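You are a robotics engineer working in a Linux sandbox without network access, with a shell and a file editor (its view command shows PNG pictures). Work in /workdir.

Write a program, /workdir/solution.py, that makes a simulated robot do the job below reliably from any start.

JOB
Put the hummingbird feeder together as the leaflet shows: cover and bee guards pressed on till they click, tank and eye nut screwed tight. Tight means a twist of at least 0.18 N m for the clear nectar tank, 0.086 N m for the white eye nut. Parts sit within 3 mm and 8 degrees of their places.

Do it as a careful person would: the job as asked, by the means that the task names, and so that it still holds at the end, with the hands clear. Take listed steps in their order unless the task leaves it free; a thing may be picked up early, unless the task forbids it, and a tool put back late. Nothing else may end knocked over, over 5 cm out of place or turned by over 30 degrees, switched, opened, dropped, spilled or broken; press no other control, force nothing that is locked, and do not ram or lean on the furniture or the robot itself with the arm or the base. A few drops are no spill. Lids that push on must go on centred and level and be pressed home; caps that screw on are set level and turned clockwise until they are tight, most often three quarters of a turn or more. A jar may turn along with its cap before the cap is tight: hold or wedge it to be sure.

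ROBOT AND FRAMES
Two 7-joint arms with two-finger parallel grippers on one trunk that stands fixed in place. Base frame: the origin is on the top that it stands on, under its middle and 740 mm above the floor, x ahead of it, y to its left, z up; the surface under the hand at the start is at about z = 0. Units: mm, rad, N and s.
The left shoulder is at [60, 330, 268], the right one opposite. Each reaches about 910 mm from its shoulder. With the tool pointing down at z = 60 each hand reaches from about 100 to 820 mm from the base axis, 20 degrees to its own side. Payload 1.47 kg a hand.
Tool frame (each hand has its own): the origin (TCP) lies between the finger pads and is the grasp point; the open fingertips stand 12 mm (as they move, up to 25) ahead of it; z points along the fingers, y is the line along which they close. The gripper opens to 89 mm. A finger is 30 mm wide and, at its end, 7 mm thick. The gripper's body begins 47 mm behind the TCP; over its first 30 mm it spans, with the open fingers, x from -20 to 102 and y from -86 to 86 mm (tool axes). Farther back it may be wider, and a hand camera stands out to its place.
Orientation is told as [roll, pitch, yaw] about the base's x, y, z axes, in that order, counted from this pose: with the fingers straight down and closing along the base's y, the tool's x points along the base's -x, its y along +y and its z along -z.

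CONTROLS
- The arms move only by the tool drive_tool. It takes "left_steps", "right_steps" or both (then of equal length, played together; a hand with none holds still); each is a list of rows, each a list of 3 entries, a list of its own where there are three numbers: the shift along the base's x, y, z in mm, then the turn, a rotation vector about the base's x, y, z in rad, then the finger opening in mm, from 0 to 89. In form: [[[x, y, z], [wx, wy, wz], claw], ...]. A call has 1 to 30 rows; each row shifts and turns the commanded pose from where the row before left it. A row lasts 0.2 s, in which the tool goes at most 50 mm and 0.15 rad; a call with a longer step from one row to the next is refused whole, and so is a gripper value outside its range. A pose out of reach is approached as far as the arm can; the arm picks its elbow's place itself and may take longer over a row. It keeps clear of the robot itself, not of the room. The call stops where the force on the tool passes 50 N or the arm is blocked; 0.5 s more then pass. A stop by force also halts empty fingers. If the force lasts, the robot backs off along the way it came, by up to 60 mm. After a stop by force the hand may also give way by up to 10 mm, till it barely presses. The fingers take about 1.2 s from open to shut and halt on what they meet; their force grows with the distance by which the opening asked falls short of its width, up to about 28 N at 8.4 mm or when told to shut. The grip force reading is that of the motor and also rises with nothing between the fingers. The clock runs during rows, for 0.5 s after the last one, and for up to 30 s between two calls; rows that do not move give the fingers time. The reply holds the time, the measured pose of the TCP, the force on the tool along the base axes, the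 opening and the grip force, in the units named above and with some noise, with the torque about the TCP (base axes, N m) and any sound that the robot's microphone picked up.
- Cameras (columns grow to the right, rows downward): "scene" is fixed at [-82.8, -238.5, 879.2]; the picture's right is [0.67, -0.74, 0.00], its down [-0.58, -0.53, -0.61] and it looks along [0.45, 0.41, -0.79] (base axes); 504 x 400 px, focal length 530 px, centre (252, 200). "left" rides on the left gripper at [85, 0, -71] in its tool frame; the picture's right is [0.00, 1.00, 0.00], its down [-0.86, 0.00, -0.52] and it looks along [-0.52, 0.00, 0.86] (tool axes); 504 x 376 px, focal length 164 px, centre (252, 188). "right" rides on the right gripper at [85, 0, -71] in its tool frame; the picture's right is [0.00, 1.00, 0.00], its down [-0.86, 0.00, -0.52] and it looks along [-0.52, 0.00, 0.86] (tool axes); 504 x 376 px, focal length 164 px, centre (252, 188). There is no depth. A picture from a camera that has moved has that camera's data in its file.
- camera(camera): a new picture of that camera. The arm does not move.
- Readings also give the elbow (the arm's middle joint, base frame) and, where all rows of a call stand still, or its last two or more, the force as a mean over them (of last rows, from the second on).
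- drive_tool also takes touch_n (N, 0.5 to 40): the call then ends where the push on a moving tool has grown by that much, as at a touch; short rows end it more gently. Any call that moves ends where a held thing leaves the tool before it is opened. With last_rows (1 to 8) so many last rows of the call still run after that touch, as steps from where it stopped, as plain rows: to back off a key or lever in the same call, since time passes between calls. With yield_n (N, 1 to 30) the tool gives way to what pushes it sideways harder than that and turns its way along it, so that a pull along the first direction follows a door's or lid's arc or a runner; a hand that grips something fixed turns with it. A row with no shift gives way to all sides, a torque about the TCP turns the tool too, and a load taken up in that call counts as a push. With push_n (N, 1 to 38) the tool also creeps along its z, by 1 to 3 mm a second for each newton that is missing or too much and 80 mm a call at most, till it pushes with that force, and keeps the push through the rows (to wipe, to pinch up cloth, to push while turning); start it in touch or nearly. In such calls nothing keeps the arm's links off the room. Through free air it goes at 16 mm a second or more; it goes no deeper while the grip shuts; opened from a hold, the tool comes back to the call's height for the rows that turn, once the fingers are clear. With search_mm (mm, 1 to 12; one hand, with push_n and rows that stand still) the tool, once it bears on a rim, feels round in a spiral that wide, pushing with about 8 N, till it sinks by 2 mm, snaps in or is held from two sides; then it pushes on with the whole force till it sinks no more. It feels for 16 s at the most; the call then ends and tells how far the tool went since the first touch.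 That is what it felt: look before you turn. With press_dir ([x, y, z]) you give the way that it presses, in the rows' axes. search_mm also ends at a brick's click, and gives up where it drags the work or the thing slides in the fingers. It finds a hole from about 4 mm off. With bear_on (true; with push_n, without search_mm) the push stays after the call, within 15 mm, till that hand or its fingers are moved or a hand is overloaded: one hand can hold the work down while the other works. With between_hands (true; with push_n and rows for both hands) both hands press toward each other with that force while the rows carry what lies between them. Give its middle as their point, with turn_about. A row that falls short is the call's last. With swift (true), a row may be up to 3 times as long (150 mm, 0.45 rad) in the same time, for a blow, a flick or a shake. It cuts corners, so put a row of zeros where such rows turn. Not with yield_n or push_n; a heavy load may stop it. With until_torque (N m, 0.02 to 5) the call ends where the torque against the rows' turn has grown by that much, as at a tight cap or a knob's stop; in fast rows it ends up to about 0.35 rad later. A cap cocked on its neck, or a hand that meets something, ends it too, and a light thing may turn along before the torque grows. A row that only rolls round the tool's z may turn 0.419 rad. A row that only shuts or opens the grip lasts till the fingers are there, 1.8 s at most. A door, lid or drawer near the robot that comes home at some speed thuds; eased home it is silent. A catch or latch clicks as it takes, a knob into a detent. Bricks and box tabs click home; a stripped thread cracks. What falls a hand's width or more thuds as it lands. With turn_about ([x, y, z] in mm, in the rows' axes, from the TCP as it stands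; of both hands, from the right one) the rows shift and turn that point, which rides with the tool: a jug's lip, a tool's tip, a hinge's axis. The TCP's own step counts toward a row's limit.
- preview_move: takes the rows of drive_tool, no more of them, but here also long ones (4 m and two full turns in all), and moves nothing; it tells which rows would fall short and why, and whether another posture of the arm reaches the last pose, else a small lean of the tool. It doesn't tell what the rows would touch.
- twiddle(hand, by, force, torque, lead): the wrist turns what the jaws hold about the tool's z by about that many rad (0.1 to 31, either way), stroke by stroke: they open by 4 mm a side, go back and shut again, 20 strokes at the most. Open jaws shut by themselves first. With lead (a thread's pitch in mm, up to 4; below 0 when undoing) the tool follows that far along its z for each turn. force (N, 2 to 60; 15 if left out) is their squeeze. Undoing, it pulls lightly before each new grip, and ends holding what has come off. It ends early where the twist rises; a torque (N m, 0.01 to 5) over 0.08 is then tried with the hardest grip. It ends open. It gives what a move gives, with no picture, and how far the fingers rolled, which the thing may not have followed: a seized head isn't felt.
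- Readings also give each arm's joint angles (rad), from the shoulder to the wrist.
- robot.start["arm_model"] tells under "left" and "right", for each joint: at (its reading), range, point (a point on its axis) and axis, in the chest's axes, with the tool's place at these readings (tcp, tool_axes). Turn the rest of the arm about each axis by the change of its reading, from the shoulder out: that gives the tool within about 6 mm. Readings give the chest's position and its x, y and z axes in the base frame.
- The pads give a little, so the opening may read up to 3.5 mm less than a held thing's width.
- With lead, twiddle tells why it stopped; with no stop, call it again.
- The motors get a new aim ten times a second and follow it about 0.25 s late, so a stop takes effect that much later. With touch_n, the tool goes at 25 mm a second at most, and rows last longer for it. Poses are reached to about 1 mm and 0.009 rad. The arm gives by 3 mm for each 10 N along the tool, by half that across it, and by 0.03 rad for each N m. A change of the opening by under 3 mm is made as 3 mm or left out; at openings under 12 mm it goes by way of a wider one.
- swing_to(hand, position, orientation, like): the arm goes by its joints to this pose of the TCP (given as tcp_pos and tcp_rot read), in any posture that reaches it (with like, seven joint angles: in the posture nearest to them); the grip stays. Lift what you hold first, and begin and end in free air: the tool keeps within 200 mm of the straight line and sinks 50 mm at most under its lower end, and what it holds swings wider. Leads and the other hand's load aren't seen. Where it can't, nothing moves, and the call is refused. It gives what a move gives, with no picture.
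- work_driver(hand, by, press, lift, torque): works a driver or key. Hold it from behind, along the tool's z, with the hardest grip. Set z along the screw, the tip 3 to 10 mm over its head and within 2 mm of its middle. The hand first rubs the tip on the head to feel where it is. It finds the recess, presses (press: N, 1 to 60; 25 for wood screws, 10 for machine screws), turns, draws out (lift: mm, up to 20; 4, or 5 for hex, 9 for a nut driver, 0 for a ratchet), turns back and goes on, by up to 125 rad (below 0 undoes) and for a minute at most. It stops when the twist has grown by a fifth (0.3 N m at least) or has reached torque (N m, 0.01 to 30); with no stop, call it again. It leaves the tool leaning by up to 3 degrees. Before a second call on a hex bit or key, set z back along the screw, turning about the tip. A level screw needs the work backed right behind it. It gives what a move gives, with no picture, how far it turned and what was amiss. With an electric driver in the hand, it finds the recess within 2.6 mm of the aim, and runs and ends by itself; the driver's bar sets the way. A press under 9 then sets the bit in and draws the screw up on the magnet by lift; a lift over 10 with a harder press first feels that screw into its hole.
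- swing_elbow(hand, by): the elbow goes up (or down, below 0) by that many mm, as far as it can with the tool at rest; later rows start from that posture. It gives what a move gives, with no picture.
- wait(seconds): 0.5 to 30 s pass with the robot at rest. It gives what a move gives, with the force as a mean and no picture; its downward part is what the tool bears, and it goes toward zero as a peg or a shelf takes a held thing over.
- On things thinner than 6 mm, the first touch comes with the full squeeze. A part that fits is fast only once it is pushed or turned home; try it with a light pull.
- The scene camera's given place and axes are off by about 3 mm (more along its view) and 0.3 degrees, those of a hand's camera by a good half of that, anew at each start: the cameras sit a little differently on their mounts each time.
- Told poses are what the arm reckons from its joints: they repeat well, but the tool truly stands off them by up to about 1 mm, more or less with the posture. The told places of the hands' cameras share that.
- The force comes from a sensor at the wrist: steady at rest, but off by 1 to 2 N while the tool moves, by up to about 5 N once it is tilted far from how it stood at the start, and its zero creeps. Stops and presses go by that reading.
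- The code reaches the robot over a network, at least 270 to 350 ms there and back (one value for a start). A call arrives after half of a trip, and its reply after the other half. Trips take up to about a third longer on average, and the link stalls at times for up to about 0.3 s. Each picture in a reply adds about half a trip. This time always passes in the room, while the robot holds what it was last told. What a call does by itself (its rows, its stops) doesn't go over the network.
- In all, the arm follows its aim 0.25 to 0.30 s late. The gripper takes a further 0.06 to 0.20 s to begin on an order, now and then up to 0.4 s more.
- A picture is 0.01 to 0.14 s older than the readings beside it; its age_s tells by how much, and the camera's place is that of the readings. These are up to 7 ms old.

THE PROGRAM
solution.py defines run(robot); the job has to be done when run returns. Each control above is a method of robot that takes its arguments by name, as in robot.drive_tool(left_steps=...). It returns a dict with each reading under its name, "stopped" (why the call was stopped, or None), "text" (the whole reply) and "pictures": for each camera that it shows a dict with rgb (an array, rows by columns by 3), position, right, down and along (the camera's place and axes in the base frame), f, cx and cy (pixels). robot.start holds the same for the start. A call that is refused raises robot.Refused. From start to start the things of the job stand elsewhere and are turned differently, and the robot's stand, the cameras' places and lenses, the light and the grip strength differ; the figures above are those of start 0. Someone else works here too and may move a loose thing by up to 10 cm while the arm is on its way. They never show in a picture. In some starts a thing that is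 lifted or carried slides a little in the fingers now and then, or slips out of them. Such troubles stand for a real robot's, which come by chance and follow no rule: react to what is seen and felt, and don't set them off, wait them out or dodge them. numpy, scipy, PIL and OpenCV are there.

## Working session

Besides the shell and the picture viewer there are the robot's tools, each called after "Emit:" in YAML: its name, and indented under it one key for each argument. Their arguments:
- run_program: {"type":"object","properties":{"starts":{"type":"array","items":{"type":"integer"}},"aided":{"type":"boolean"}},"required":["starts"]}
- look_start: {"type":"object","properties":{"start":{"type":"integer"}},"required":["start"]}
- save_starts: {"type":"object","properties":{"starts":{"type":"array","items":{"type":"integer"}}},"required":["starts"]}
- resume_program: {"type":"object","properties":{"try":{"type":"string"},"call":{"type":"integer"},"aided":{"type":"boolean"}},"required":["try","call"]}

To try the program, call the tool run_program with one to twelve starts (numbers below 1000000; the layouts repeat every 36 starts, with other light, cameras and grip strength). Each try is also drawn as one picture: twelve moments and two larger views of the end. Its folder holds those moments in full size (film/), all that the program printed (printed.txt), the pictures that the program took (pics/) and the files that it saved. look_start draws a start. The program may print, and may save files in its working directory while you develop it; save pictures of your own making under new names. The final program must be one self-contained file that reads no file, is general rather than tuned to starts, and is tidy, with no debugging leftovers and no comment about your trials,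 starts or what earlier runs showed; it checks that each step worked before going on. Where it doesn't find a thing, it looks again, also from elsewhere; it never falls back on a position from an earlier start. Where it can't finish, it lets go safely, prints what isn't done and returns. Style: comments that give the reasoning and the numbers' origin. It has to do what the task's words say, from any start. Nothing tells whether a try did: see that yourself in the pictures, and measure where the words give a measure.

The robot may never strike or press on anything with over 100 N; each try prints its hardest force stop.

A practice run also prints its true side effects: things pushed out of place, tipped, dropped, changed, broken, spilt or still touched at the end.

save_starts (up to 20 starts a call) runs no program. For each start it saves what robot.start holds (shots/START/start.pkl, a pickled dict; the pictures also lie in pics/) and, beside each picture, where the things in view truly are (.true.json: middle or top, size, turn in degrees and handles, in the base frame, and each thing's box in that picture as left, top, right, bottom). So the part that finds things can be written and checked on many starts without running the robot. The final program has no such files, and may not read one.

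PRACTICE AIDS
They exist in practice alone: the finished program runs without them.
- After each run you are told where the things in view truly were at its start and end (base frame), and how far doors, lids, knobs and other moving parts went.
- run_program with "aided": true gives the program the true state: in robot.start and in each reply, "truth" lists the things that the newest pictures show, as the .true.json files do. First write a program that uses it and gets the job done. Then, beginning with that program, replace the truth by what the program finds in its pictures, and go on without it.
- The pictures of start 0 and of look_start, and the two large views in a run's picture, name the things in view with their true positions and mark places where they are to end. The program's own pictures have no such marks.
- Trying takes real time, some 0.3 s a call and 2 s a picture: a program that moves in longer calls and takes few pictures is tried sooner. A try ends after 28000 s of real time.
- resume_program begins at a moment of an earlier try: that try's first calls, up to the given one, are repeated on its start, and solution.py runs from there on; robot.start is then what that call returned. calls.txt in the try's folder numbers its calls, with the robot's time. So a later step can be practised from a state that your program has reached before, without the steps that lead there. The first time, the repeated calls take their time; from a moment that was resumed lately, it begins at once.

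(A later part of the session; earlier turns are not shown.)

```bash
cd /workdir && cat src/30_robot.py src/40_vision.py
```

```text
# ======================================================================================
# The shapes of the hand and the arm
# ======================================================================================

HANDS = ("left", "right")


def other(hand):
    return HANDS[1 - HANDS.index(hand)]


def tip_z(opening):
    """How far the fingertips stand ahead of the TCP: each swings on a 55 mm parallel link."""
    return 12 + math.sqrt(55 ** 2 - (35.5 - (89 - opening) / 2) ** 2) - 42


# Boxes (x0, x1, y0, y1, z0, z1) measured with the other hand's camera. In the tool frame: the
# palm, the body, the wrist, the cable box, the camera and its stalk.
HAND_BOXES = np.array([(-27, 31, -51, 51, -80, -47), (-37, 37, -51, 51, -150, -80),
                       (-42, 42, -42, 42, -290, -150), (-60, -30, -18, 18, -122, -78),
                       (72, 108, -15, 15, -98, -62), (30, 80, -8, 8, -128, -82)], float)
# From a pad's face and tip: the tip, the pad and the two parts of the linkage.
FINGER_BOXES = np.array([(-15, 15, 0, 7, -10, 0), (-15, 15, 0, 13, -44, -10),
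                         (-15, 15, 0, 28, -56, -40), (-9, 9, 0, 51, -100, -52)], float)


def finger_boxes(opening, shut_to=None):
    """The boxes of both fingers; with shut_to, all that they sweep while they shut that far."""
    inner = opening if shut_to is None else shut_to
    tips = [tip_z(o) for o in np.linspace(inner, opening, 4)]
    one = FINGER_BOXES + (0, 0, inner / 2, opening / 2, min(tips), max(tips))
    return np.r_[one, one[:, [0, 1, 3, 2, 4, 5]] * (1, 1, -1, -1, 1, 1)]


def hand_boxes(opening, shut_to=None):
    return np.r_[finger_boxes(opening, shut_to), HAND_BOXES]


def box_corners(boxes):
    return np.concatenate([boxes[:, c] for c in itertools.product((0, 1), (2, 3), (4, 5))])


def box_distances(boxes, points):
    """The distance of each point (columns) from each box (rows); below 0 inside it."""
    p, b = points.T.astype(np.float32), boxes.astype(np.float32)[..., None]
    x, y, z = (np.maximum(b[:, 2 * k] - p[k], p[k] - b[:, 2 * k + 1]) for k in range(3))
    inside = np.minimum(np.maximum(np.maximum(x, y), z), 0)
    return np.sqrt(np.maximum(x, 0) ** 2 + np.maximum(y, 0) ** 2 + np.maximum(z, 0) ** 2) + inside


def segment_distances(a, b, points):
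    t = np.clip((points - a) @ (b - a) / max(float((b - a) @ (b - a)), 1e-9), 0, 1)
    return np.linalg.norm(points - a - t[:, None] * (b - a), axis=1)


def about_y(a):
    c, s, o = np.cos(a), np.sin(a), np.zeros_like(a)
    return np.stack([c, o, s, o, o + 1, o, -s, o, c], -1).reshape(np.shape(a) + (3, 3))


def about_z(a):
    c, s, o = np.cos(a), np.sin(a), np.zeros_like(a)
    return np.stack([c, -s, o, s, c, o, o, o, o + 1], -1).reshape(np.shape(a) + (3, 3))


class Arm:
    """The kinematics of one arm. With all joints at 0 it points straight up; joints 1, 3, 5
    and 7 then turn about z and the others about y. The links are those of arm_model."""

    UPPER = np.array([52.5, 0, 293.0])      # shoulder to elbow
    FORE = np.array([-77.5, 0, 342.5])      # elbow to wrist
    HAND = np.array([-76.0, 0, 246.8])      # wrist to TCP

    def __init__(self, start, hand):
        model = start["arm_model"][hand]
        self.shoulder = np.array(start["chest position"]) + model["point"][0]
        self.limits = np.array(model["range"])
        mirror = np.sign(model["axis"][0][2])       # the left arm's joints count the other way
        self.signs = np.array([mirror, 1, mirror, 1, mirror, 1, mirror])
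        self.side = np.sign(self.shoulder[1])

    def frames(self, q):
        """The elbow, the wrist and the tool's pose at the joint readings q."""
        q = np.asarray(q, float) * self.signs
        R3 = about_z(q[0]) @ about_y(q[1]) @ about_z(q[2])
        R4 = R3 @ about_y(q[3])
        R6 = R4 @ about_z(q[4]) @ about_y(q[5])
        elbow = self.shoulder + R3 @ self.UPPER
        wrist = elbow + R4 @ self.FORE
        return elbow, wrist, pose(wrist + R6 @ self.HAND, R6 @ about_z(q[6] + PI))

    def column(self):
        """The fixed foot and column as capsules (end, end, radius)."""
        foot = self.shoulder * (1, 1, 0)
        return [(foot - 30 * EZ, foot - 29 * EZ, 75.0), (foot, self.shoulder, 52.0)]

    def capsules(self, q):
        """The moving links as capsules, from the shoulder to the hand's body."""
        elbow, wrist, T = self.frames(q)
        axis = level(q[0] * self.signs[0] + PI / 2)
        flange = apply(T, (0, 0, -self.HAND[2]))
        return [(self.shoulder - 55 * axis, self.shoulder + 55 * axis, 58.0),
                (self.shoulder, elbow, 75.0), (elbow, wrist, 70.0), (wrist, flange, 58.0),
                (flange, apply(T, (0, 0, -80)), 50.0)]

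    def postures(self, T):
        """All postures that reach T, the last joint taken in steps of 3 degrees.

        That joint fixes the wrist's place, its distance fixes the elbow's bend, and the forearm
        must be square to the sixth axis. Gives joint readings, elbows and wrists."""
        q7 = np.tile(np.arange(self.limits[6, 0], self.limits[6, 1], 3 * DEG), 2)
        branch = np.repeat([1.0, -1.0], len(q7) // 2)
        R6 = T[:3, :3] @ about_z(-q7 - PI)
        wrist = T[:3, 3] - R6 @ self.HAND
        d = wrist - self.shoulder
        span = np.linalg.norm(d, axis=1)
        d /= span[:, None]
        a, b = norm(self.UPPER), norm(self.FORE)
        bend = (span ** 2 - a * a - b * b) / (2 * a * b)
        q4 = (math.atan2(*self.UPPER[::2]) - math.atan2(*self.FORE[::2])
              + np.arccos(np.clip(bend, -1, 1)))
        in_plane = self.UPPER + about_y(q4) @ self.FORE
        lean = np.arctan2(in_plane[:, 0], in_plane[:, 2])
        y6 = R6[:, :, 1]
        along = (d * y6).sum(1)
        e1 = y6 - along[:, None] * d
        size = np.maximum(np.linalg.norm(e1, axis=1), 1e-9)
        e1 /= size[:, None]
        k = -along / size / np.tan(q4 - lean)
        ok = (np.abs(bend) < 1) & (np.abs(k) < 1)
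        u = k[:, None] * e1 + (branch * np.sqrt(np.maximum(1 - k * k, 0)))[:, None] * np.cross(d, e1)
        y3, z3 = np.cross(d, u), np.cos(lean)[:, None] * d - np.sin(lean)[:, None] * u
        y3, z3, R6, q4, q7, wrist = (x[ok] for x in (y3, z3, R6, q4, q7, wrist))
        R3 = np.stack([np.cross(y3, z3), y3, z3], 2)
        rest = np.swapaxes(R3 @ about_y(q4), 1, 2) @ R6
        q = np.stack([np.arctan2(z3[:, 1], z3[:, 0]), np.arccos(np.clip(z3[:, 2], -1, 1)),
                      np.arctan2(R3[:, 2, 1], -R3[:, 2, 0]), q4,
                      np.arctan2(-rest[:, 0, 1], rest[:, 1, 1]),
                      np.arctan2(-rest[:, 2, 0], rest[:, 2, 2]), q7], 1)
        twin = q * (1, -1, 1, 1, 1, 1, 1) + (PI, 0, PI, 0, 0, 0, 0)      # the shoulder's other way
        q = np.r_[q, twin]
        q[:, [0, 2]] = wrap(q[:, [0, 2]])
        q *= self.signs
        ok = ((q > self.limits[:, 0] + 0.01) & (q < self.limits[:, 1] - 0.01)).all(1)
        elbow = self.shoulder + R3 @ self.UPPER
        return q[ok], np.r_[elbow, elbow][ok], np.r_[wrist, wrist][ok]

    def swivel(self, elbow, wrist):
        """How far the elbow is swung out of the upright plane through shoulder and wrist."""
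        d, v = wrist - self.shoulder, elbow - self.shoulder
        side = np.cross(d, EZ)
        up = np.cross(side, d) / np.linalg.norm(d, axis=-1, keepdims=True)
        return np.abs(np.arctan2((v * side).sum(-1), (v * up).sum(-1)))

    def posture(self, T):
        """The elbow-up posture that reaches T with room left in all joints, or None.

        The arm moves its joints as little as it can, so it stays in this family of postures,
        in which its links are well above the hand."""
        q, elbow, wrist = self.postures(T)
        swivel = self.swivel(elbow, wrist)
        ok = ((swivel < 15 * DEG) & (np.abs(q[:, 2]) < PI / 2) & (q[:, 3] > 0.75) & (q[:, 3] < 3.06)
              & (np.abs(q[:, 4]) < 1.5) & (np.abs(q[:, 6]) < 2.9))
        return q[ok][swivel[ok].argmin()] if ok.any() else None

    def polar(self, T, q=None):
        """T as seen from the shoulder: azimuth, radius, height, roll (0: the camera outward) and
        lean (2). The roll is wound as the last joint is in posture q."""
        p = T[:3, 3] - self.shoulder
        R = rot(-EZ * heading(p)) @ T[:3, :3]
        lean = align(-EZ, R[:, 2])
        wound = 0.0 if q is None else -self.signs[6] * q[6]
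        roll = wound + wrap(heading(rot(-lean) @ R[:, 0]) - wound)
        return np.array([heading(p), norm(p[:2]), T[2, 3], roll, lean[0], lean[1]])

    def pose_at(self, azimuth, radius, z, roll=0.0, lean_x=0.0, lean_y=0.0):
        return pose(self.shoulder * (1, 1, 0) + radius * level(azimuth) + z * EZ,
                    rot(EZ * azimuth) @ rot((lean_x, lean_y, 0)) @ down(roll + PI))


# The stand of the overhead camera between the arms, as capsules.
MAST = [(np.array([-5.0, 0, 0]), np.array([-25.0, 0, 90]), 55.0),
        (np.array([-60.0, 0, 100]), np.array([-110.0, 0, 750]), 35.0)]


# ======================================================================================
# Seeing. Things are found by their colour and outline and then measured by fitting their
# model's edges to the pictures.
# ======================================================================================

# For each colour, a mix of red, green and blue that is high on it and low on all else nearby.
CONTRAST = {"red": (1, -1, 0), "green": (-1, 1, 0), "yellow": (0, 1, -1), "white": (0, 0, 1),
            "wood": (1, 0, -1), "paper": (1, 0, -1)}
GRID = 4        # px: what hides the table is worked out on a grid this coarse
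SQUARE = np.ones((2, 2), np.uint8)


def ramp(x, zero_at, one_at):
    return np.clip((x - zero_at) / (one_at - zero_at), 0, 1)


def sample(image, uv, mode=cv2.INTER_LINEAR):
    """The image at the pixel positions uv (rows, columns, 2); 0 outside it."""
    uv = np.clip(uv, -1e4, 1e4).astype(np.float32)
    return cv2.remap(image, uv[..., 0], uv[..., 1], mode)


class Picture:
    """A picture with the place of its camera. mount: the error of a hand camera's seat (shift
    and turn, tool axes), shared by all its pictures so that a calibration reaches them all."""

    def __init__(self, shot, robot_shapes, tool=None, opening=89.0, mount=None):
        self.rgb = np.asarray(shot["rgb"], np.float32)
        self.size = np.array(self.rgb.shape[1::-1])
        self.f, self.centre = shot["f"], np.array([shot["cx"], shot["cy"]]) - 0.5
        axes = np.array([shot["right"], shot["down"], shot["along"]], float).T
        self.told = pose(shot["position"], Rotation.from_matrix(axes).as_matrix())
        self.tool, self.mount, self.robot_shapes = tool, mount, robot_shapes
        self.own = []       # the hand in front of its own camera
        if tool is not None:
            boxes = np.r_[finger_boxes(opening), HAND_BOXES[:3]]
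            self.own = [(Mesh([box(*b) for b in boxes]), tool)]
        self.cache = {}
        self.place()

    def place(self):
        self.eye, self.axes = self.told[:3, 3], self.told[:3, :3]
        if self.tool is not None:
            R = self.tool[:3, :3]
            self.eye, self.axes = self.eye + R @ self.mount[:3], rot(R @ self.mount[3:]) @ self.axes

    def project(self, points):
        q = (points - self.eye) @ self.axes
        return q[..., :2] / np.maximum(q[..., 2:], 1e-3) * self.f + self.centre

    def rays(self, uv):
        flat = (np.asarray(uv, float) - self.centre) / self.f
        return np.concatenate([flat, np.ones_like(flat[..., :1])], -1) @ self.axes.T

    def on_plane(self, uv, z):
        rays = self.rays(uv)
        return self.eye + rays * (z - self.eye[2]) / np.minimum(rays[..., 2:], -1e-6)

    def contains(self, uv, border=3):
        return ((uv > border) & (uv < self.size - 1 - border)).all(-1)

    def depth(self, mesh, X, rays):
        return mesh.depth(apply(inv(X), self.eye), rays @ X[:3, :3])

    def kept(self, key, make):
        if key not in self.cache:
            self.cache[key] = make()
        return self.cache[key]

    def contrast(self, colour):
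        mix = CONTRAST.get(colour, (1 / 3, 1 / 3, 1 / 3))
        return self.kept(("contrast", colour), lambda: self.rgb @ np.array(mix, np.float32))

    def open_view(self, leaflet=None):
        """1 where the picture looks down past the robot (and the leaflet), else 0."""
        def make():
            u, v = np.meshgrid(*(np.arange(GRID / 2, n, GRID) for n in self.size))
            rays = self.rays(np.stack([u, v], -1)).reshape(-1, 3)
            rays /= np.linalg.norm(rays, axis=1)[:, None]
            hidden = rays[:, 2] > -0.2
            for mesh, X in self.own + ([] if leaflet is None else [(LEAFLET.mesh, leaflet)]):
                hidden |= np.isfinite(self.depth(mesh, X, rays))
            for a, b, radius in self.robot_shapes:
                for ball in np.linspace(a, b, 2 + int(norm(b - a) / 35)) - self.eye:
                    if norm(ball) > radius + 15:
                        hidden |= rays @ ball > math.sqrt(ball @ ball - radius ** 2)
            hidden = cv2.dilate(hidden.reshape(u.shape).astype(np.uint8), np.ones((3, 3), np.uint8))
            return 1 - cv2.resize(hidden, tuple(map(int, self.size)),
                                  interpolation=cv2.INTER_NEAREST).astype(np.float32)
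        return self.kept(("open", None if leaflet is None else leaflet.tobytes()), make)

    def tones(self):
        """log(red / green), log(green / blue) and log(blue), each less that of the grey table,
        which takes out the camera's exposure and colour cast."""
        def make():
            rgb = cv2.GaussianBlur(self.rgb, (0, 0), 0.6) + 6
            some = rgb[::3, ::3][self.open_view()[::3, ::3] > 0]
            grey = some[(some.min(1) > 0.8 * some.max(1)) & (some.max(1) < 200)]
            table = np.median(grey, 0) if len(grey) > 200 else np.full(3, 100, np.float32)
            r, g, b = cv2.split(np.log(rgb / table))
            return r - g, g - b, b
        return self.kept("tones", make)

    def share(self, colour):
        """How far each pixel has that colour, 0 to 1. The bounds lie between the tones
        measured on the things and those of the table."""
        def make():
            a, b, light = self.tones()
            if colour == "red":
                return ramp(a, 0.5, 0.85) * ramp(b, 0.65, 0.45)
            if colour == "green":
                return ramp(a, -0.12, -0.26) * ramp(b, 0.0, 0.12)
            if colour == "yellow":
                return ramp(b, 0.35, 0.65) * ramp(a, 0.7, 0.5) * ramp(a, -0.12, 0.0)
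            if colour == "white":
                return ramp(light, 0.22, 0.45) * ramp(np.abs(a), 0.25, 0.15) * ramp(b, 0.3, 0.2)
            if colour == "wood":
                return ramp(a + b, 0.2, 0.35) * ramp(a, 0.6, 0.45) * ramp(a, -0.02, 0.03) * ramp(b, 0.08, 0.15)
            if colour == "paper":
                return ramp(a + b, 0.1, 0.18) * ramp(a, 0.5, 0.35) * ramp(b, 0.45, 0.35) * ramp(a, 0.0, 0.04)
            return ramp(np.abs(a), 0.16, 0.1) * ramp(np.abs(b), 0.18, 0.12) * ramp(light, 0.5, 0.35)
        return self.kept(("share", colour), make)

    def silhouette(self, things, grow):
        """1 where the things' outlines, grown by so many px, cover the picture."""
        mask = np.zeros(self.rgb.shape[:2], np.uint8)
        for thing in things:
            for solid in thing.kind.solids:
                points = apply(thing.X, solid.reshape(-1, 3))
                if ((points - self.eye) @ self.axes[:, 2]).min() > 5:
                    uv = np.clip(self.project(points), -3000, 3000).round().astype(np.int32)
                    cv2.fillConvexPoly(mask, cv2.convexHull(uv), 1)
        return cv2.dilate(mask, np.ones((2 * grow + 1,) * 2, np.uint8)).astype(np.float32)


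def model_edges(kind, X, picture, hiders, creases):
    """Points on the edges that the picture should show: places, pixels, outward normals in the
    picture, and which of them lie on the thing's outline."""
    mesh = kind.mesh
    front = (mesh.normals * (mesh.quads[:, 0] - apply(inv(X), picture.eye))).sum(1) < 0
    first, second = front[mesh.sides].T
    chosen = np.nonzero((first != second) | (first & second & mesh.sharp & creases))[0]
    ends = apply(X, mesh.ends[chosen])
    uv = picture.project(ends)
    seen = picture.contains(uv, -200).all(1)
    chosen, ends, along = chosen[seen], ends[seen], (uv[:, 1] - uv[:, 0])[seen]
    if not len(chosen):
        return np.zeros((0, 3)), np.zeros((0, 2)), np.zeros((0, 2)), np.zeros(0, bool)
    length = np.linalg.norm(along, axis=1) + 1e-9
    run = np.cumsum(length)
    at = np.arange(0.5, run[-1], max(1.5, run[-1] / 600))
    k = np.searchsorted(run, at)
    t = ((run[k] - at) / length[k])[:, None]
    points = ends[k, 0] * t + ends[k, 1] * (1 - t)
    normals = along[k, ::-1] * (-1, 1) / (length[k] * np.where(first[chosen[k]], 1, -1))[:, None]
    uv, rays = picture.project(points), points - picture.eye
    keep = picture.contains(uv)
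    limit = 1 - 0.4 / np.linalg.norm(rays, axis=1)
    for other_mesh, Y in [(mesh, X)] + picture.own + hiders:
        keep[keep] = picture.depth(other_mesh, Y, rays[keep]) > limit[keep]
    points, uv, normals = points[keep], uv[keep], normals[keep]
    outline = np.isinf(picture.depth(mesh, X, picture.rays(uv + 1.2 * normals)))
    keep = outline | creases
    return points[keep], uv[keep], normals[keep], outline[keep]


def picture_edges(picture, colour, uv, normals, outline, reach):
    """How far along each normal the nearest strong edge lies (px), and how much it counts.

    On the outline the thing's colour must fall off outward; inside, any step in brightness does."""
    steps = np.arange(-reach - 0.75, reach + 0.8, 0.25)
    line = uv[:, None] + normals[:, None] * steps[None, :, None]
    tint, light = (sample(picture.contrast(c), line, cv2.INTER_CUBIC) for c in (colour, None))
    fall = np.where(outline[:, None], tint[:, :-6] - tint[:, 6:],
                    np.abs(light[:, :-6] - light[:, 6:]))
    steps = steps[3:-3]
    peak = np.zeros(fall.shape, bool)
    peak[:, 1:-1] = (fall[:, 1:-1] >= fall[:, :-2]) & (fall[:, 1:-1] > fall[:, 2:])
    nearness = np.exp(-0.5 * (steps / np.where(outline, reach, 1.2)[:, None]) ** 2)
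    j = np.clip(np.argmax(fall * peak * nearness, 1), 1, len(steps) - 2)
    row = np.arange(len(j))
    y0, y1, y2 = fall[row, j - 1], fall[row, j] * peak[row, j], fall[row, j + 1]
    offset = steps[j] + 0.25 * np.clip(0.5 * (y0 - y2) / np.minimum(y0 - 2 * y1 + y2, -1e-6), -1, 1)
    usual = max(float(np.median(y1[outline])) if outline.any() else 0.0, 10.0)
    return offset, np.where(outline, ramp(y1, max(3.0, 0.15 * usual), usual), ramp(y1, 8, 30))


MOUNT_SPREAD = np.array([2, 2, 2, 0.004, 0.004, 0.004])     # of a hand camera's seat, as told


def fit(kind, X, pictures, spread=(20, 20, 20, 0.5, 0.5, 0.5), reaches=(5, 3, 2, 1.5), axes=None,
        others=(), mount=None):
    """Moves pose X till the model's edges lie on the pictures' edges (Gauss-Newton).

    spread: how far the middle and the turn may be expected to differ from X, along the given
    axes (else the base's). reaches: px searched in each round. With a mount, the camera's seat
    is fitted too. Gives the pose and the share of the outline that was found where expected."""
    start, bias, found = X, 0.0, 0.0
    frame = np.kron(np.eye(2), np.eye(3) if axes is None else axes)
    prior = frame @ np.diag(1 / np.square(np.asarray(spread, float))) @ frame.T
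    middle = apply(X, kind.middle)
    hiders = [(t.kind.mesh, t.X) for t in others
              if norm(t.middle - middle) < t.kind.radius + kind.radius + 40]
    for reach in reaches:
        terms = []
        for picture in pictures:
            points, uv, normals, outline = model_edges(kind, X, picture, hiders,
                                                       kind.creases and reach <= 2)
            if outline.sum() >= 8:
                offset, weight = picture_edges(picture, kind.colour, uv, normals, outline, reach)
                terms.append((picture, apply(inv(X), points), uv + normals * offset[:, None],
                              normals, outline, weight))
        if not terms:
            return X, 0.0
        for _ in range(3):
            # The unknowns: the pose (6), how much blur swells the outline (1), the mount (6).
            middle = apply(X, kind.middle)
            H, g = np.zeros((13, 13)), np.zeros(13)
            H[:6, :6], H[6, 6], H[7:, 7:] = prior, 1 / 0.15 ** 2, np.diag(MOUNT_SPREAD ** -2.0)
            g[:6] = prior @ np.r_[middle - apply(start, kind.middle),
                                  rotvec(X[:3, :3] @ start[:3, :3].T)]
            g[6] = H[6, 6] * bias
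            if mount is not None:
                g[7:] = H[7:, 7:] @ mount
            hits = []
            for picture, local, edge, normals, outline, weight in terms:
                points = apply(X, local)
                q = (points - picture.eye) @ picture.axes
                miss = ((picture.project(points) - edge) * normals).sum(1) + bias * outline
                slope = (np.c_[normals, -(normals * q[:, :2]).sum(1) / q[:, 2]]
                         * picture.f / q[:, 2:]) @ picture.axes.T
                J = np.c_[slope, np.cross(points - middle, slope), outline, np.zeros((len(q), 6))]
                if mount is not None:
                    R = picture.tool[:3, :3]
                    J[:, 7:] = -np.c_[slope @ R, np.cross(points - picture.eye, slope) @ R]
                # Neighbouring points err alike: a picture counts as 40 points good to 0.3 px.
                w = weight / (1 + (miss / (0.35 * reach)) ** 2) * min(1, 40 / len(q)) / 0.3 ** 2
                H += J.T @ (J * w[:, None])
                g += J.T @ (miss * w)
                hits.append(((np.abs(miss) < 1.0) & (weight > 0))[outline])
            step = -np.linalg.solve(H, g)
            X, bias = shifted(turned(X, step[3:6], middle), step[:3]), bias + step[6]
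            if mount is not None:
                mount += step[7:]
                for picture in pictures:
                    picture.place()
            found = float(np.concatenate(hits).mean())
    return X, found


def match(kind, guesses, near, reach, views):
    """Slides each guessed pose up to reach mm over the table and scores its outline against the
    pixels of its colour (overlap over union, nearby). views: (picture, mask of usable pixels).
    Gives (score, pose) at each guess's best place, the best first."""
    cell, z = kind.cell, near[2]
    slide = int(round(reach / cell))
    clouds = np.array([apply(X, kind.fine) for X in guesses])
    ring = np.ones((2 * max(2, int(round(4 / cell))) + 1,) * 2, np.uint8)
    totals = np.zeros((len(guesses), 3, 2 * slide + 1, 2 * slide + 1), np.float32)
    for picture, usable in views:
        # Both the picture and the guesses are cast from the camera onto the plane at height z.
        eye = picture.eye
        scale = (eye[2] - z) / np.maximum(eye[2] - clouds[..., 2:], 0.4 * (eye[2] - z))
        cells = np.round((eye[:2] + (clouds[..., :2] - eye[:2]) * scale - near[:2]) / cell).astype(int)
        half = int(np.abs(cells).max()) + len(ring) // 2 + 1
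        ticks = np.arange(-half - slide, half + slide + 1) * cell
        x, y = np.meshgrid(near[0] + ticks, near[1] + ticks)
        uv = picture.project(np.stack([x, y, np.full(x.shape, z)], -1))
        known = sample(usable, uv)
        colour = sample(picture.share(kind.colour), uv) * known
        for total, spots in zip(totals, cells + half):
            shape = np.zeros((2 * half + 1,) * 2, np.float32)
            shape[spots[:, 1], spots[:, 0]] = 1
            shape = cv2.erode(cv2.dilate(shape, SQUARE, anchor=(0, 0)), SQUARE, anchor=(1, 1))
            total += np.array([cv2.matchTemplate(image, template, cv2.TM_CCORR) for image, template in
                               ((colour, shape), (known, shape),
                                (colour, cv2.dilate(shape, ring) - shape))]) / shape.sum()
    both, seen, beside = totals.transpose(1, 0, 2, 3)
    # Of an outline that is mostly hidden, the hidden part counts against it.
    scores = both / (np.maximum(seen, 0.6 * len(views)) + beside)
    out = []
    for X, score in zip(guesses, scores):
        j, i = np.unravel_index(score.argmax(), score.shape)
        out.append((float(score[j, i]), shifted(X, np.array([i - slide, j - slide, 0]) * cell)))
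    return sorted(out, key=lambda pair: -pair[0])


def guesses_for(kind, near, lies=None):
    """Its poses at that place, for each way of lying and in yaw steps that move its ends little."""
    out = []
    for d in kind.lies if lies is None else lies:
        fold = kind.fold if abs(d[2]) > 0.999 else 1
        count = math.ceil((24 if kind.radius < 40 else 60) / fold) if fold else 1
        out += [kind.lying(d, 2 * PI * k / (count * max(fold, 1)), near) for k in range(count)]
    return out


def find_leaflet(pictures):
    """The pose at which the most paper is seen on the leaflet's face, with none beside it and the
    table before it; None where there is no such pose."""
    y, s = (a.ravel() for a in np.meshgrid(np.linspace(-195, 195, 9), np.linspace(12, 286, 7)))
    face = apply(LEAFLET_FACE, np.c_[0 * y, y, s])
    s = np.linspace(20, 280, 5)
    round_it = apply(LEAFLET_FACE, np.r_[np.c_[0 * s, 0 * s - 235, s], np.c_[0 * s, 0 * s + 235, s],
                                         np.c_[0 * s, s * 1.4 - 210, 0 * s + 325]])
    before = np.c_[np.full(9, -25.0), np.linspace(-195, 195, 9), np.zeros(9)]
    maps = []
    for p in pictures:
        paper, seen = np.maximum(p.share("paper"), 0.4 * p.share("red")), p.open_view()
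        maps.append([cv2.blur(m * seen, (5, 5)) for m in
                     (paper - 0.4, -paper, 1.5 * (p.share("table") - 0.6))])

    def scores(places, yaw):
        total = 0
        for picture, three in zip(pictures, maps):
            for points, image in zip((face, round_it, before), three):
                world = places[:, None] + points @ rot(EZ * yaw).T
                total = total + sample(image, picture.project(world)).sum(1)
        return total

    def best(centre, span, step, yaws):
        x, y = (a.ravel() for a in np.meshgrid(*[np.arange(-span, span + 1, step)] * 2))
        places = centre + np.c_[x, y, 0 * x]
        table = np.array([scores(places, yaw) for yaw in yaws])
        i, j = np.unravel_index(table.argmax(), table.shape)
        return table[i, j], places[j], yaws[i]

    _, place, yaw = best(np.array([400.0, 0, 0]), 700, 35, np.arange(-PI, PI, 12 * DEG))
    _, place, yaw = best(place, 60, 10, yaw + np.arange(-15, 16, 3) * DEG)
    score, place, yaw = best(place, 12, 3, yaw + np.arange(-3, 4) * DEG)
    if score < 8:
        return None
    return fit(LEAFLET, pose(place, rot(EZ * yaw)), pictures, (8, 8, 0.1, 1e-3, 1e-3, 0.04),
               (8, 5, 3))[0]
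```

```bash
cd /workdir && cat src/50_rig.py src/60_plan.py src/70_move.py
```

```text
# ======================================================================================
# The robot's controls
# ======================================================================================

ROW_MM, ROW_RAD, ROWS = 48.0, 0.145, 30      # just under drive_tool's limits


class Rig:
    """Sends calls to the robot and keeps the newest readings."""

    def __init__(self, robot):
        self.robot, self.reply = robot, dict(robot.start)
        self.arms = {hand: Arm(robot.start, hand) for hand in HANDS}
        self.mounts = {hand: np.zeros(6) for hand in HANDS}
        self.asked = {hand: float(robot.start[hand + "_opening"]) for hand in HANDS}
        self.sounds = []

    def call(self, control, **arguments):
        self.reply.update(getattr(self.robot, control)(**arguments))
        self.sounds += re.findall(r"heard: (.*)", self.reply["text"])
        return self.reply

    def read(self, hand, name):
        return np.array(self.reply[hand + "_" + name], float)

    def tool(self, hand):
        return pose(self.read(hand, "tcp_pos"),
                    Rotation.from_euler("xyz", self.read(hand, "tcp_rot")).as_matrix() @ DOWN)

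    def joints(self, hand):
        return self.read(hand, "joint angles")

    def opening(self, hand):
        return float(self.read(hand, "opening"))

    def shapes(self):
        """The whole robot as capsules."""
        return MAST + [c for hand, arm in self.arms.items()
                       for c in arm.column() + arm.capsules(self.joints(hand))]

    def picture(self, hand):
        shot = self.call("camera", camera=hand)["pictures"][hand]
        return Picture(shot, self.shapes(), self.tool(hand), self.opening(hand), self.mounts[hand])

    def rows(self, hand, poses, mm=ROW_MM, rad=ROW_RAD, start=None):
        """The rows that lead through the poses, from start or else from the measured pose."""
        out, at = [], self.tool(hand) if start is None else start
        for T in poses:
            shift, turn = T[:3, 3] - at[:3, 3], rotvec(T[:3, :3] @ at[:3, :3].T)
            n = max(1, math.ceil(norm(shift) / mm), math.ceil(norm(turn) / rad))
            out += [[(shift / n).tolist(), (turn / n).tolist(), self.asked[hand]]] * n
            at = T
        return out

    def still(self, hand, count):
        return [[[0, 0, 0], [0, 0, 0], self.asked[hand]]] * count

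    def in_reach(self, hand, rows):
        try:
            return "fall short" not in self.call("preview_move", **{hand + "_steps": rows})["text"]
        except self.robot.Refused:
            return False

    def play(self, hand, rows, **options):
        """Runs rows; gives the reason if they were stopped."""
        for first in range(0, len(rows), ROWS):
            stopped = self.call("drive_tool", **{hand + "_steps": rows[first:first + ROWS]},
                                **options)["stopped"]
            if stopped:
                return stopped
        return None

    def drive(self, hand, poses, mm=ROW_MM, rad=ROW_RAD, **options):
        return self.play(hand, self.rows(hand, poses, mm, rad), **options)

    def stand(self, hand, count, **options):
        return self.play(hand, self.still(hand, count), **options)

    def fingers(self, hand, opening):
        self.asked[hand] = float(np.clip(opening, 0, 89))
        self.stand(hand, 1)

    def settle_at(self, hand, T, within=0.3):
        """A move ends up to 1 mm off; repeating it takes out most of that."""
        for _ in range(5):
            stopped = self.drive(hand, [T])
            off = inv(T) @ self.tool(hand)
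            if stopped or (norm((T[:3, :3] @ off[:3, 3])[:2]) < within and norm(rotvec(off)) < 0.01):
                break
        return stopped


# ======================================================================================
# Planning: what is in the way, how to get past it and how to take hold of a part
# ======================================================================================

FAR = 40.0          # gaps wider than this are not worked out
RAILING = 240.0     # the railing and its posts stand about 260 mm behind the leaflet's foot
# The leaflet stands like a tent; this is its front and back.
TENT = Kind("leaflet", "paper", LEAFLET.solids + [box(150, 215, -210, 210, 0, 262)], 1, (0, 0, 0), [])


class Room:
    """All that a hand, its load and its arm have to keep clear of."""

    def __init__(self, rig, things, leaflet):
        self.rig, self.leaflet = rig, leaflet
        self.things = list(things) + ([] if leaflet is None else [Thing(TENT, leaflet)])
        self.middles = np.array([t.middle for t in self.things]).reshape(-1, 3)
        self.radii = np.array([t.kind.radius for t in self.things])
        fixed = MAST + [c for arm in rig.arms.values() for c in arm.column()]
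        self.balls = np.array([np.r_[p, radius] for a, b, radius in fixed
                               for p in np.linspace(a, b, 2 + int(norm(b - a) / 30))])

    def behind(self, points):
        """How far the points are from the railing."""
        return np.inf if self.leaflet is None else RAILING - apply(inv(self.leaflet), points)[..., 0]

    def gap(self, X, boxes):
        """The distance between boxes at pose X and the things, the railing or the robot's stand."""
        to_local = inv(X)
        gap = min(FAR, np.min(self.behind(apply(X, box_corners(boxes)))),
                  (box_distances(boxes, apply(to_local, self.balls[:, :3])) - self.balls[:, 3]).min())
        near = box_distances(boxes, apply(to_local, self.middles)) < self.radii + FAR
        for k in np.nonzero(near.any(0))[0]:
            thing = self.things[k]
            cloud = apply(to_local @ thing.X, thing.kind.cloud)
            # The leaflet is measured less well than the parts, and its points lie farther apart.
            gap = min(gap, box_distances(boxes[near[:, k]], cloud).min() - 10 * (thing.kind is TENT))
        return float(gap)

    def hand_gap(self, T, opening, shut_to=None):
        """As gap, for the hand. Its body is known less exactly than its fingers, by 4 mm."""
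        boxes = hand_boxes(opening, shut_to)
        boxes[-len(HAND_BOXES):] += (-4, 4) * 3
        return self.gap(T, boxes) if lowest(T, boxes) > 1 else -1.0

    def arm_clear(self, hand, q):
        for a, b, radius in self.rig.arms[hand].capsules(q)[1:4]:
            if min(a[2], b[2], np.min(self.behind(np.array([a, b])))) < radius + 5:
                return False
            for k in np.nonzero(segment_distances(a, b, self.middles) < self.radii + radius + 10)[0]:
                thing = self.things[k]
                if segment_distances(a, b, apply(thing.X, thing.kind.cloud)).min() < radius + 10:
                    return False
        return True

    def posture(self, hand, T):
        q = self.rig.arms[hand].posture(T)
        return q if q is not None and self.arm_clear(hand, q) else None

    def allows(self, hand, T, opening, margin=12):
        return self.posture(hand, T) is not None and self.hand_gap(T, opening) > margin

    def routes(self, hand, start, q, goal, opening, load=None):
        """Free ways from start (in posture q) to goal, the lowest first: up, over and down.

        The way over is an arc about the shoulder, so it neither crosses the arm's foot nor winds
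        up the last joint. load: (kind, its pose in the tool frame). Each way is a list of legs."""
        arm = self.rig.arms[hand]
        end = self.posture(hand, goal)
        if end is None:
            return

        def gap(T):
            out = self.hand_gap(T, opening)
            if load is not None:
                X = T @ load[1]
                out = min(out, self.gap(X, load[0].box), apply(X, load[0].hull)[:, 2].min() + 2)
            return out

        def leg(a, b, margin):
            reach = max(a[1], b[1])
            n = math.ceil(max(norm((b - a)[:3] * (reach, 1, 1)) / 35,
                              (abs((b - a)[0] + (b - a)[3]) + norm((b - a)[4:])) / 0.14))
            poses = [arm.pose_at(*v) for v in np.linspace(a, b, n + 1)[1:]]
            if (all(gap(T) > margin for T in poses)
                    and all(self.posture(hand, T) is not None for T in poses[::-2])):
                return poses
            return None

        a, b = arm.polar(start, q), arm.polar(goal, end)
        # The ends may lie closer to things than the way between them.
        margin_a, margin_b = (min(12, gap(T) - 1.5) for T in (start, goal))
        if norm(start[:3, 3] - goal[:3, 3]) < 130:
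            straight = leg(a, b, min(margin_a, margin_b))
            if straight is not None:
                yield [straight or [goal]]
        for z in max(a[2], b[2]) + np.array([0, 25, 50, 80, 120, 170, 230, 300]):
            up, over = np.r_[a[:2], z, a[3:]], np.r_[b[:2], z, b[3:]]
            first, last = leg(a, up, margin_a), leg(over, b, margin_b)
            if first is None or last is None:
                continue
            for radius in (None, 480, 340):
                corners = [up, over] if radius is None else [
                    up, np.r_[a[0], radius, z, a[3], 0, 0], np.r_[b[0], radius, z, b[3], 0, 0], over]
                legs = []
                for u, v in zip(corners, corners[1:]):
                    legs.append(leg(u, v, 14))
                    if legs[-1] is None:
                        break
                else:
                    yield [poses for poses in [first] + legs + [last] if poses] or [[goal]]
                    break


def lowest(T, boxes):
    return float((box_corners(boxes) @ T[2, :3]).min() + T[2, 3])


def backed(T, by):
    """The tool's pose T drawn back along its fingers."""
    return shifted(T, -by * T[:3, 2])


def open_for(width):
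    """The opening that leaves 6 mm on each side of a part."""
    return min(89.0, width + 12)


class Grasps:
    """All ways to hold one kind of part: each grip, from each side in steps of 7.5 degrees, at
    several places on the pads. G is the tool's pose in the part's frame."""

    made = {}

    @classmethod
    def of(cls, kind):
        if kind not in cls.made:
            cls.made[kind] = cls(kind)
        return cls.made[kind]

    def __init__(self, kind):
        self.kind, self.checked = kind, {}
        rows = []
        ways = itertools.product(kind.grips, (1, -1), np.arange(48) * PI / 24)
        for (middle, axis, width, reach, cost), sign, angle in ways:
            y = sign * unit(axis)
            z = rot(y * angle) @ (-EZ if abs(y[2]) < 0.5 else EX)
            R = np.c_[np.cross(y, z), y, z]
            # The pad covers the grip by 4 mm at least; its middle, back from the tip, holds best.
            edge = 11 + reach
            for across, depth in itertools.product((0, -5, 5, -9, 9, -edge, edge),
                                                   (4 - reach, 5, 7, 10, 15)):
                G = pose(np.array(middle) - R @ (across, 0, tip_z(width) - depth), R)
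                rows.append((G, width, cost + (across / 12) ** 2 + 0.12 * max(0, 10 - depth)
                             + 0.004 * depth))
        self.G, self.width, self.cost = (np.array(x) for x in zip(*rows))
        self.tips = np.array([tip_z(w) for w in self.width])

    def fits(self, k):
        if k not in self.checked:
            self.checked[k] = clasps(self.kind, self.G[k], self.width[k])
        return self.checked[k]


def clasps(kind, G, width):
    """Whether nothing but the pads' faces touches the part when the hand holds it at G."""
    gaps = box_distances(hand_boxes(open_for(width), width + 3), apply(inv(G), kind.cloud)).min(1)
    return gaps.min() > 0.6


def lean_of(T):
    """The angle between the fingers and straight down."""
    return np.arccos(np.clip(-T[..., 2, 2], -1, 1))


MAX_LEAN = 58 * DEG     # beyond it the wrist comes down to the table


class Seat:
    """A place in the feeder. entry: the height over it at which the part comes free.
    lean: how far the hand may lean there. screwed: the part is turned about the tool's axis."""

    def __init__(self, kind, X, entry, lean=25 * DEG, screwed=False, twins=True):
        self.X, self.entry, self.lean, self.screwed = X, entry, lean, screwed
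        self.poses = [X @ S for S in (kind.spins(24) if twins else [np.eye(4)])]

    def bound(self, grasps):
        """For each grasp, the least that it can cost here."""
        lean = lean_of(grasps.G)
        usable = lean < self.lean
        if self.screwed:
            usable = (lean < DEG) & (np.linalg.norm(grasps.G[:, :2, 3], axis=1) < 0.1)
        return np.where(usable, (lean / (20 * DEG)) ** 2, np.inf)

    def options(self, G, width):
        """(Cost beyond the bound, the part's pose) for a hand that holds the part at G."""
        return [(0.0, X) for X in self.poses]


class Spot:
    """A place on the table, where the part is to lie with direction d pointing down."""

    entry, screwed = 12.0, False

    def __init__(self, kind, d, xy):
        self.kind, self.xy = kind, xy
        self.lie = kind.lie_of(kind.lying(d, 0, xy))[0]
        self.downs = np.array([S[:3, :3] @ d for S in kind.spins(24)])

    def bound(self, grasps):
        lean = np.arccos(np.clip((grasps.G[:, :3, 2] @ self.downs.T).max(1), -1, 1))
        return (np.minimum(lean, MAX_LEAN) / (50 * DEG)) ** 2 + np.maximum(lean - MAX_LEAN, 0) * 2

    def options(self, G, width):
        """Where the hand can't turn a small part all the way, it lets go where the part will
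        topple the rest, and a little over the table if the fingers would reach it first."""
        kind, small = self.kind, self.kind.radius < 35
        lie = self.downs[(self.downs @ G[:3, 2]).argmax()]
        lean, axis = angle_between(lie, G[:3, 2]), unit(np.cross(lie, G[:3, 2]))
        boxes, least = hand_boxes(open_for(width), width), max(0.0, lean - MAX_LEAN)
        best = (np.inf, None, None)
        for short in np.arange(least, min(lean, 75 * DEG) + 1e-6, 6 * DEG):
            d, beyond = (rot(axis * a) @ lie for a in (short, short + 12 * DEG))
            if short > 0 and not (small and kind.falls_to(beyond) == self.lie):
                break
            drop = max(0.0, 2.0 - lowest(kind.lying(d, 0, self.xy) @ G, boxes))
            cost = 2 * (short - least) + 0.25 * drop
            if drop <= (12 if small else 0) and cost < best[0]:
                best = (cost, d, drop)
        cost, d, drop = best
        return [] if d is None else [(cost, shifted(kind.lying(d, k * PI / 12, self.xy), drop * EZ))
                                     for k in range(24)]


class Plan:
    """With which hand and grasp a part is taken (tool pose: pick) and where it is let go."""

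    def __init__(self, cost, hand, G, width, pick, rest, goal):
        self.cost, self.hand, self.G, self.width = cost, hand, G, width
        self.pick, self.rest, self.goal = pick, rest, goal


class Planner:
    """Searches the grasps of one part with one hand, from the most promising on."""

    def __init__(self, room, hand, kind):
        self.room, self.hand, self.kind, self.arm = room, hand, kind, room.rig.arms[hand]
        self.reached, self.checks = {}, 0

    def arm_cost(self, poses):
        """The cost of the postures for poses, kept for others within a few mm and degrees."""
        key = np.round(np.array(poses)[:, :3, 1:] * (15, 15, 1 / 25)).astype(int).tobytes()
        if key not in self.reached:
            cost = 0.0
            for T in poses:
                q = self.room.posture(self.hand, T)
                if q is None:
                    cost = np.inf
                    break
                # Near a joint's end, stretched, or with a straight wrist, it moves less surely.
                cost = max(cost, 0.1 * (q[6] / 2.9) ** 2 + 0.8 * (q[6] / 2.9) ** 10
                           + 4 * max(0, q[3] - 2.9) + 2 * max(0, 1.1 - q[3])
                           + 2 * abs(q[4]) * max(0, 0.5 - abs(q[5])))
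            self.reached[key] = cost
        return self.reached[key]

    def hand_cost(self, poses, width):
        self.checks += 1
        cost = 0.0
        for T in poses:
            gap = self.room.hand_gap(T, open_for(width), width)
            if gap < 1.0:
                return np.inf
            cost = max(cost, 0.12 * (4 - gap))
        return cost

    def best_rest(self, goal, G, width, below=np.inf):
        """The cheapest pose in which to leave the part at the goal: (cost, pose)."""
        ranked = []
        for k, (cost, X) in enumerate(goal.options(G, width)):
            T = X @ G
            cost += self.arm_cost([T, shifted(T, (goal.entry + 45) * EZ)])
            if goal.screwed:        # wound up for a long first stroke
                cost += 0.3 * abs(self.arm.polar(T)[3] - 2.2)
            ranked.append((cost, k, X))
        best = (below, None)
        for cost, _, X in sorted(ranked):
            if cost >= best[0]:
                break
            cost += self.hand_cost([X @ G, shifted(X @ G, goal.entry * EZ)], width)
            if cost < best[0]:
                best = (cost, X)
        return best if best[1] is not None else (np.inf, None)

    def plan(self, X, goals, barred=()):
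        """The cheapest plan from pose X to one of the goals (all of one type), or None.
        barred: tool poses at which the part is not to be taken again."""
        grasps, best = Grasps.of(self.kind), None
        picks = np.array([X @ S for S in self.kind.spins(24)])[:, None] @ grasps.G
        up = picks[..., 2, :]
        tips = (up[..., 3] + up[..., 2] * grasps.tips - 15 * np.abs(up[..., 0])
                - (grasps.width / 2 + 13) * np.abs(up[..., 1]))
        lean = lean_of(picks)
        bounds = np.where((lean < MAX_LEAN) & (tips > 1.4),
                          (lean / (50 * DEG)) ** 2 + 0.15 * np.maximum(0, 2.5 - tips), np.inf)
        fixed = grasps.cost + goals[0].bound(grasps)
        total = fixed + bounds.min(0)
        for k in np.argsort(total):
            below = np.inf if best is None else best.cost - 0.03
            if total[k] >= below or self.checks > (3000 if best is None else 600):
                break
            G, width = grasps.G[k], grasps.width[k]
            ranked = sorted((bounds[v, k] + self.arm_cost([T, backed(T, 70)]), v)
                            for v, T in enumerate(picks[:, k]) if bounds[v, k] < np.inf)
            if fixed[k] + ranked[0][0] >= below or not grasps.fits(k):
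                continue
            cost, pick = below - fixed[k], None
            for least, v in ranked:
                T = picks[v, k]
                if least < cost and all(norm(rotvec(inv(B) @ T)) > 0.3 for B in barred):
                    total_cost = least + self.hand_cost([T, shifted(T, 20 * EZ)], width)
                    if total_cost < cost:
                        cost, pick = total_cost, T
            if pick is None:
                continue
            for goal in goals:
                below = np.inf if best is None else best.cost
                more, rest = self.best_rest(goal, G, width, below - fixed[k] - cost)
                if rest is not None:
                    best = Plan(fixed[k] + cost + more, self.hand, G, width, pick, rest, goal)
        return best


# ======================================================================================
# Moving about
# ======================================================================================

class Trouble(Exception):
    """A step has not worked. It may be tried again after a new look."""


HIGH = 350.0        # a tool at this height clears the leaflet (265 mm) and the finished feeder


class Mover:
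    """Takes the hands from place to place, one at a time while the other waits aside."""

    def __init__(self, robot):
        self.rig = Rig(robot)
        self.things, self.leaflet = [], None
        self.load = None            # (thing, its pose in the tool frame) while a part is held
        self.aside = set()

    def room(self, *without):
        without += () if self.load is None else (self.load[0],)
        return Room(self.rig, [t for t in self.things if t not in without], self.leaflet)

    def move(self, hand, poses, **options):
        """A drive that has to arrive."""
        stopped = self.rig.drive(hand, poses, **options)
        self.check_arrival(hand, poses[-1], stopped)

    def check_arrival(self, hand, goal, stopped):
        off = inv(goal) @ self.rig.tool(hand)
        if stopped or norm(off[:3, 3]) > 4 or norm(rotvec(off)) > 0.06:
            raise Trouble(f"the {hand} hand did not arrive ({stopped or 'out of reach'})")

    def rise(self, hand, z):
        T = self.rig.tool(hand)
        if T[2, 3] < z - 2:
            self.rig.drive(hand, [shifted(T, (z - T[2, 3]) * EZ)])

    def elbow_up(self, hand):
        """Brings the arm into the postures that the planning counts on."""
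        rig, arm = self.rig, self.rig.arms[hand]

        def is_up():
            q = rig.joints(hand)
            return arm.swivel(*arm.frames(q)[:2]) < 24 * DEG and max(abs(q[2]), abs(q[4])) < 1.7

        if is_up():
            return
        rig.call("swing_elbow", hand=hand, by=400)
        if not is_up():
            # A swing by the joints may sink by 50 mm and stray by 200 mm, so it is made high up.
            self.rise(hand, HIGH + 60)
            T = arm.pose_at(0, 380, HIGH + 60)
            try:
                rig.call("swing_to", hand=hand, position=T[:3, 3].tolist(), like=arm.posture(T).tolist(),
                         orientation=Rotation.from_matrix(T[:3, :3] @ DOWN).as_euler("xyz").tolist())
            except rig.robot.Refused:
                pass

    def get_ready(self):
        """Lifts both hands and turns their last joints away from the ends of their range."""
        for hand in HANDS:
            self.rise(hand, HIGH)
            arm = self.rig.arms[hand]
            at = arm.polar(self.rig.tool(hand), self.rig.joints(hand))
            self.rig.drive(hand, [arm.pose_at(*at[:3], np.clip(at[3], -1.8, 1.8))])
            self.elbow_up(hand)

    def step_aside(self, hand):
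        """Parks a hand high up, as far from the other arm as the railing allows."""
        if hand in self.aside:
            return
        arm = self.rig.arms[hand]
        for azimuth, radius in itertools.product((60, 85, 110, 135, 30, 0), (420, 340)):
            T = arm.pose_at(arm.side * azimuth * DEG, radius, HIGH)
            if self.room().allows(hand, T, 89) and self.follow_route(hand, T):
                self.aside.add(hand)
                return

    def travel(self, hand, goal):
        self.step_aside(other(hand))
        self.aside.discard(hand)
        if not self.follow_route(hand, goal):
            raise Trouble(f"there is no free way for the {hand} hand")

    def follow_route(self, hand, goal):
        """Takes the first free way that the robot's own preview passes; False if there is none."""
        rig = self.rig
        load = None if self.load is None else (self.load[0].kind, self.load[1])
        opening = max(rig.asked[hand], rig.opening(hand))
        routes = self.room().routes(hand, rig.tool(hand), rig.joints(hand), goal, opening, load)
        for legs in itertools.islice(routes, 6):
            sketch = [T for leg in legs for T in leg[::-3][::-1]]
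            rows = rig.rows(hand, sketch, np.inf, np.inf)
            if len(rows) > 1 and not rig.in_reach(hand, rows):
                continue
            rows, at = [], None
            for leg in legs:        # a still row at each corner keeps the arm from cutting it
                rows += rig.rows(hand, leg, start=at) + rig.still(hand, 1)
                at = leg[-1]
            self.check_arrival(hand, goal, rig.play(hand, rows[:-1]))
            if goal[2, 3] > 100:
                self.elbow_up(hand)
            return True
        return False
```

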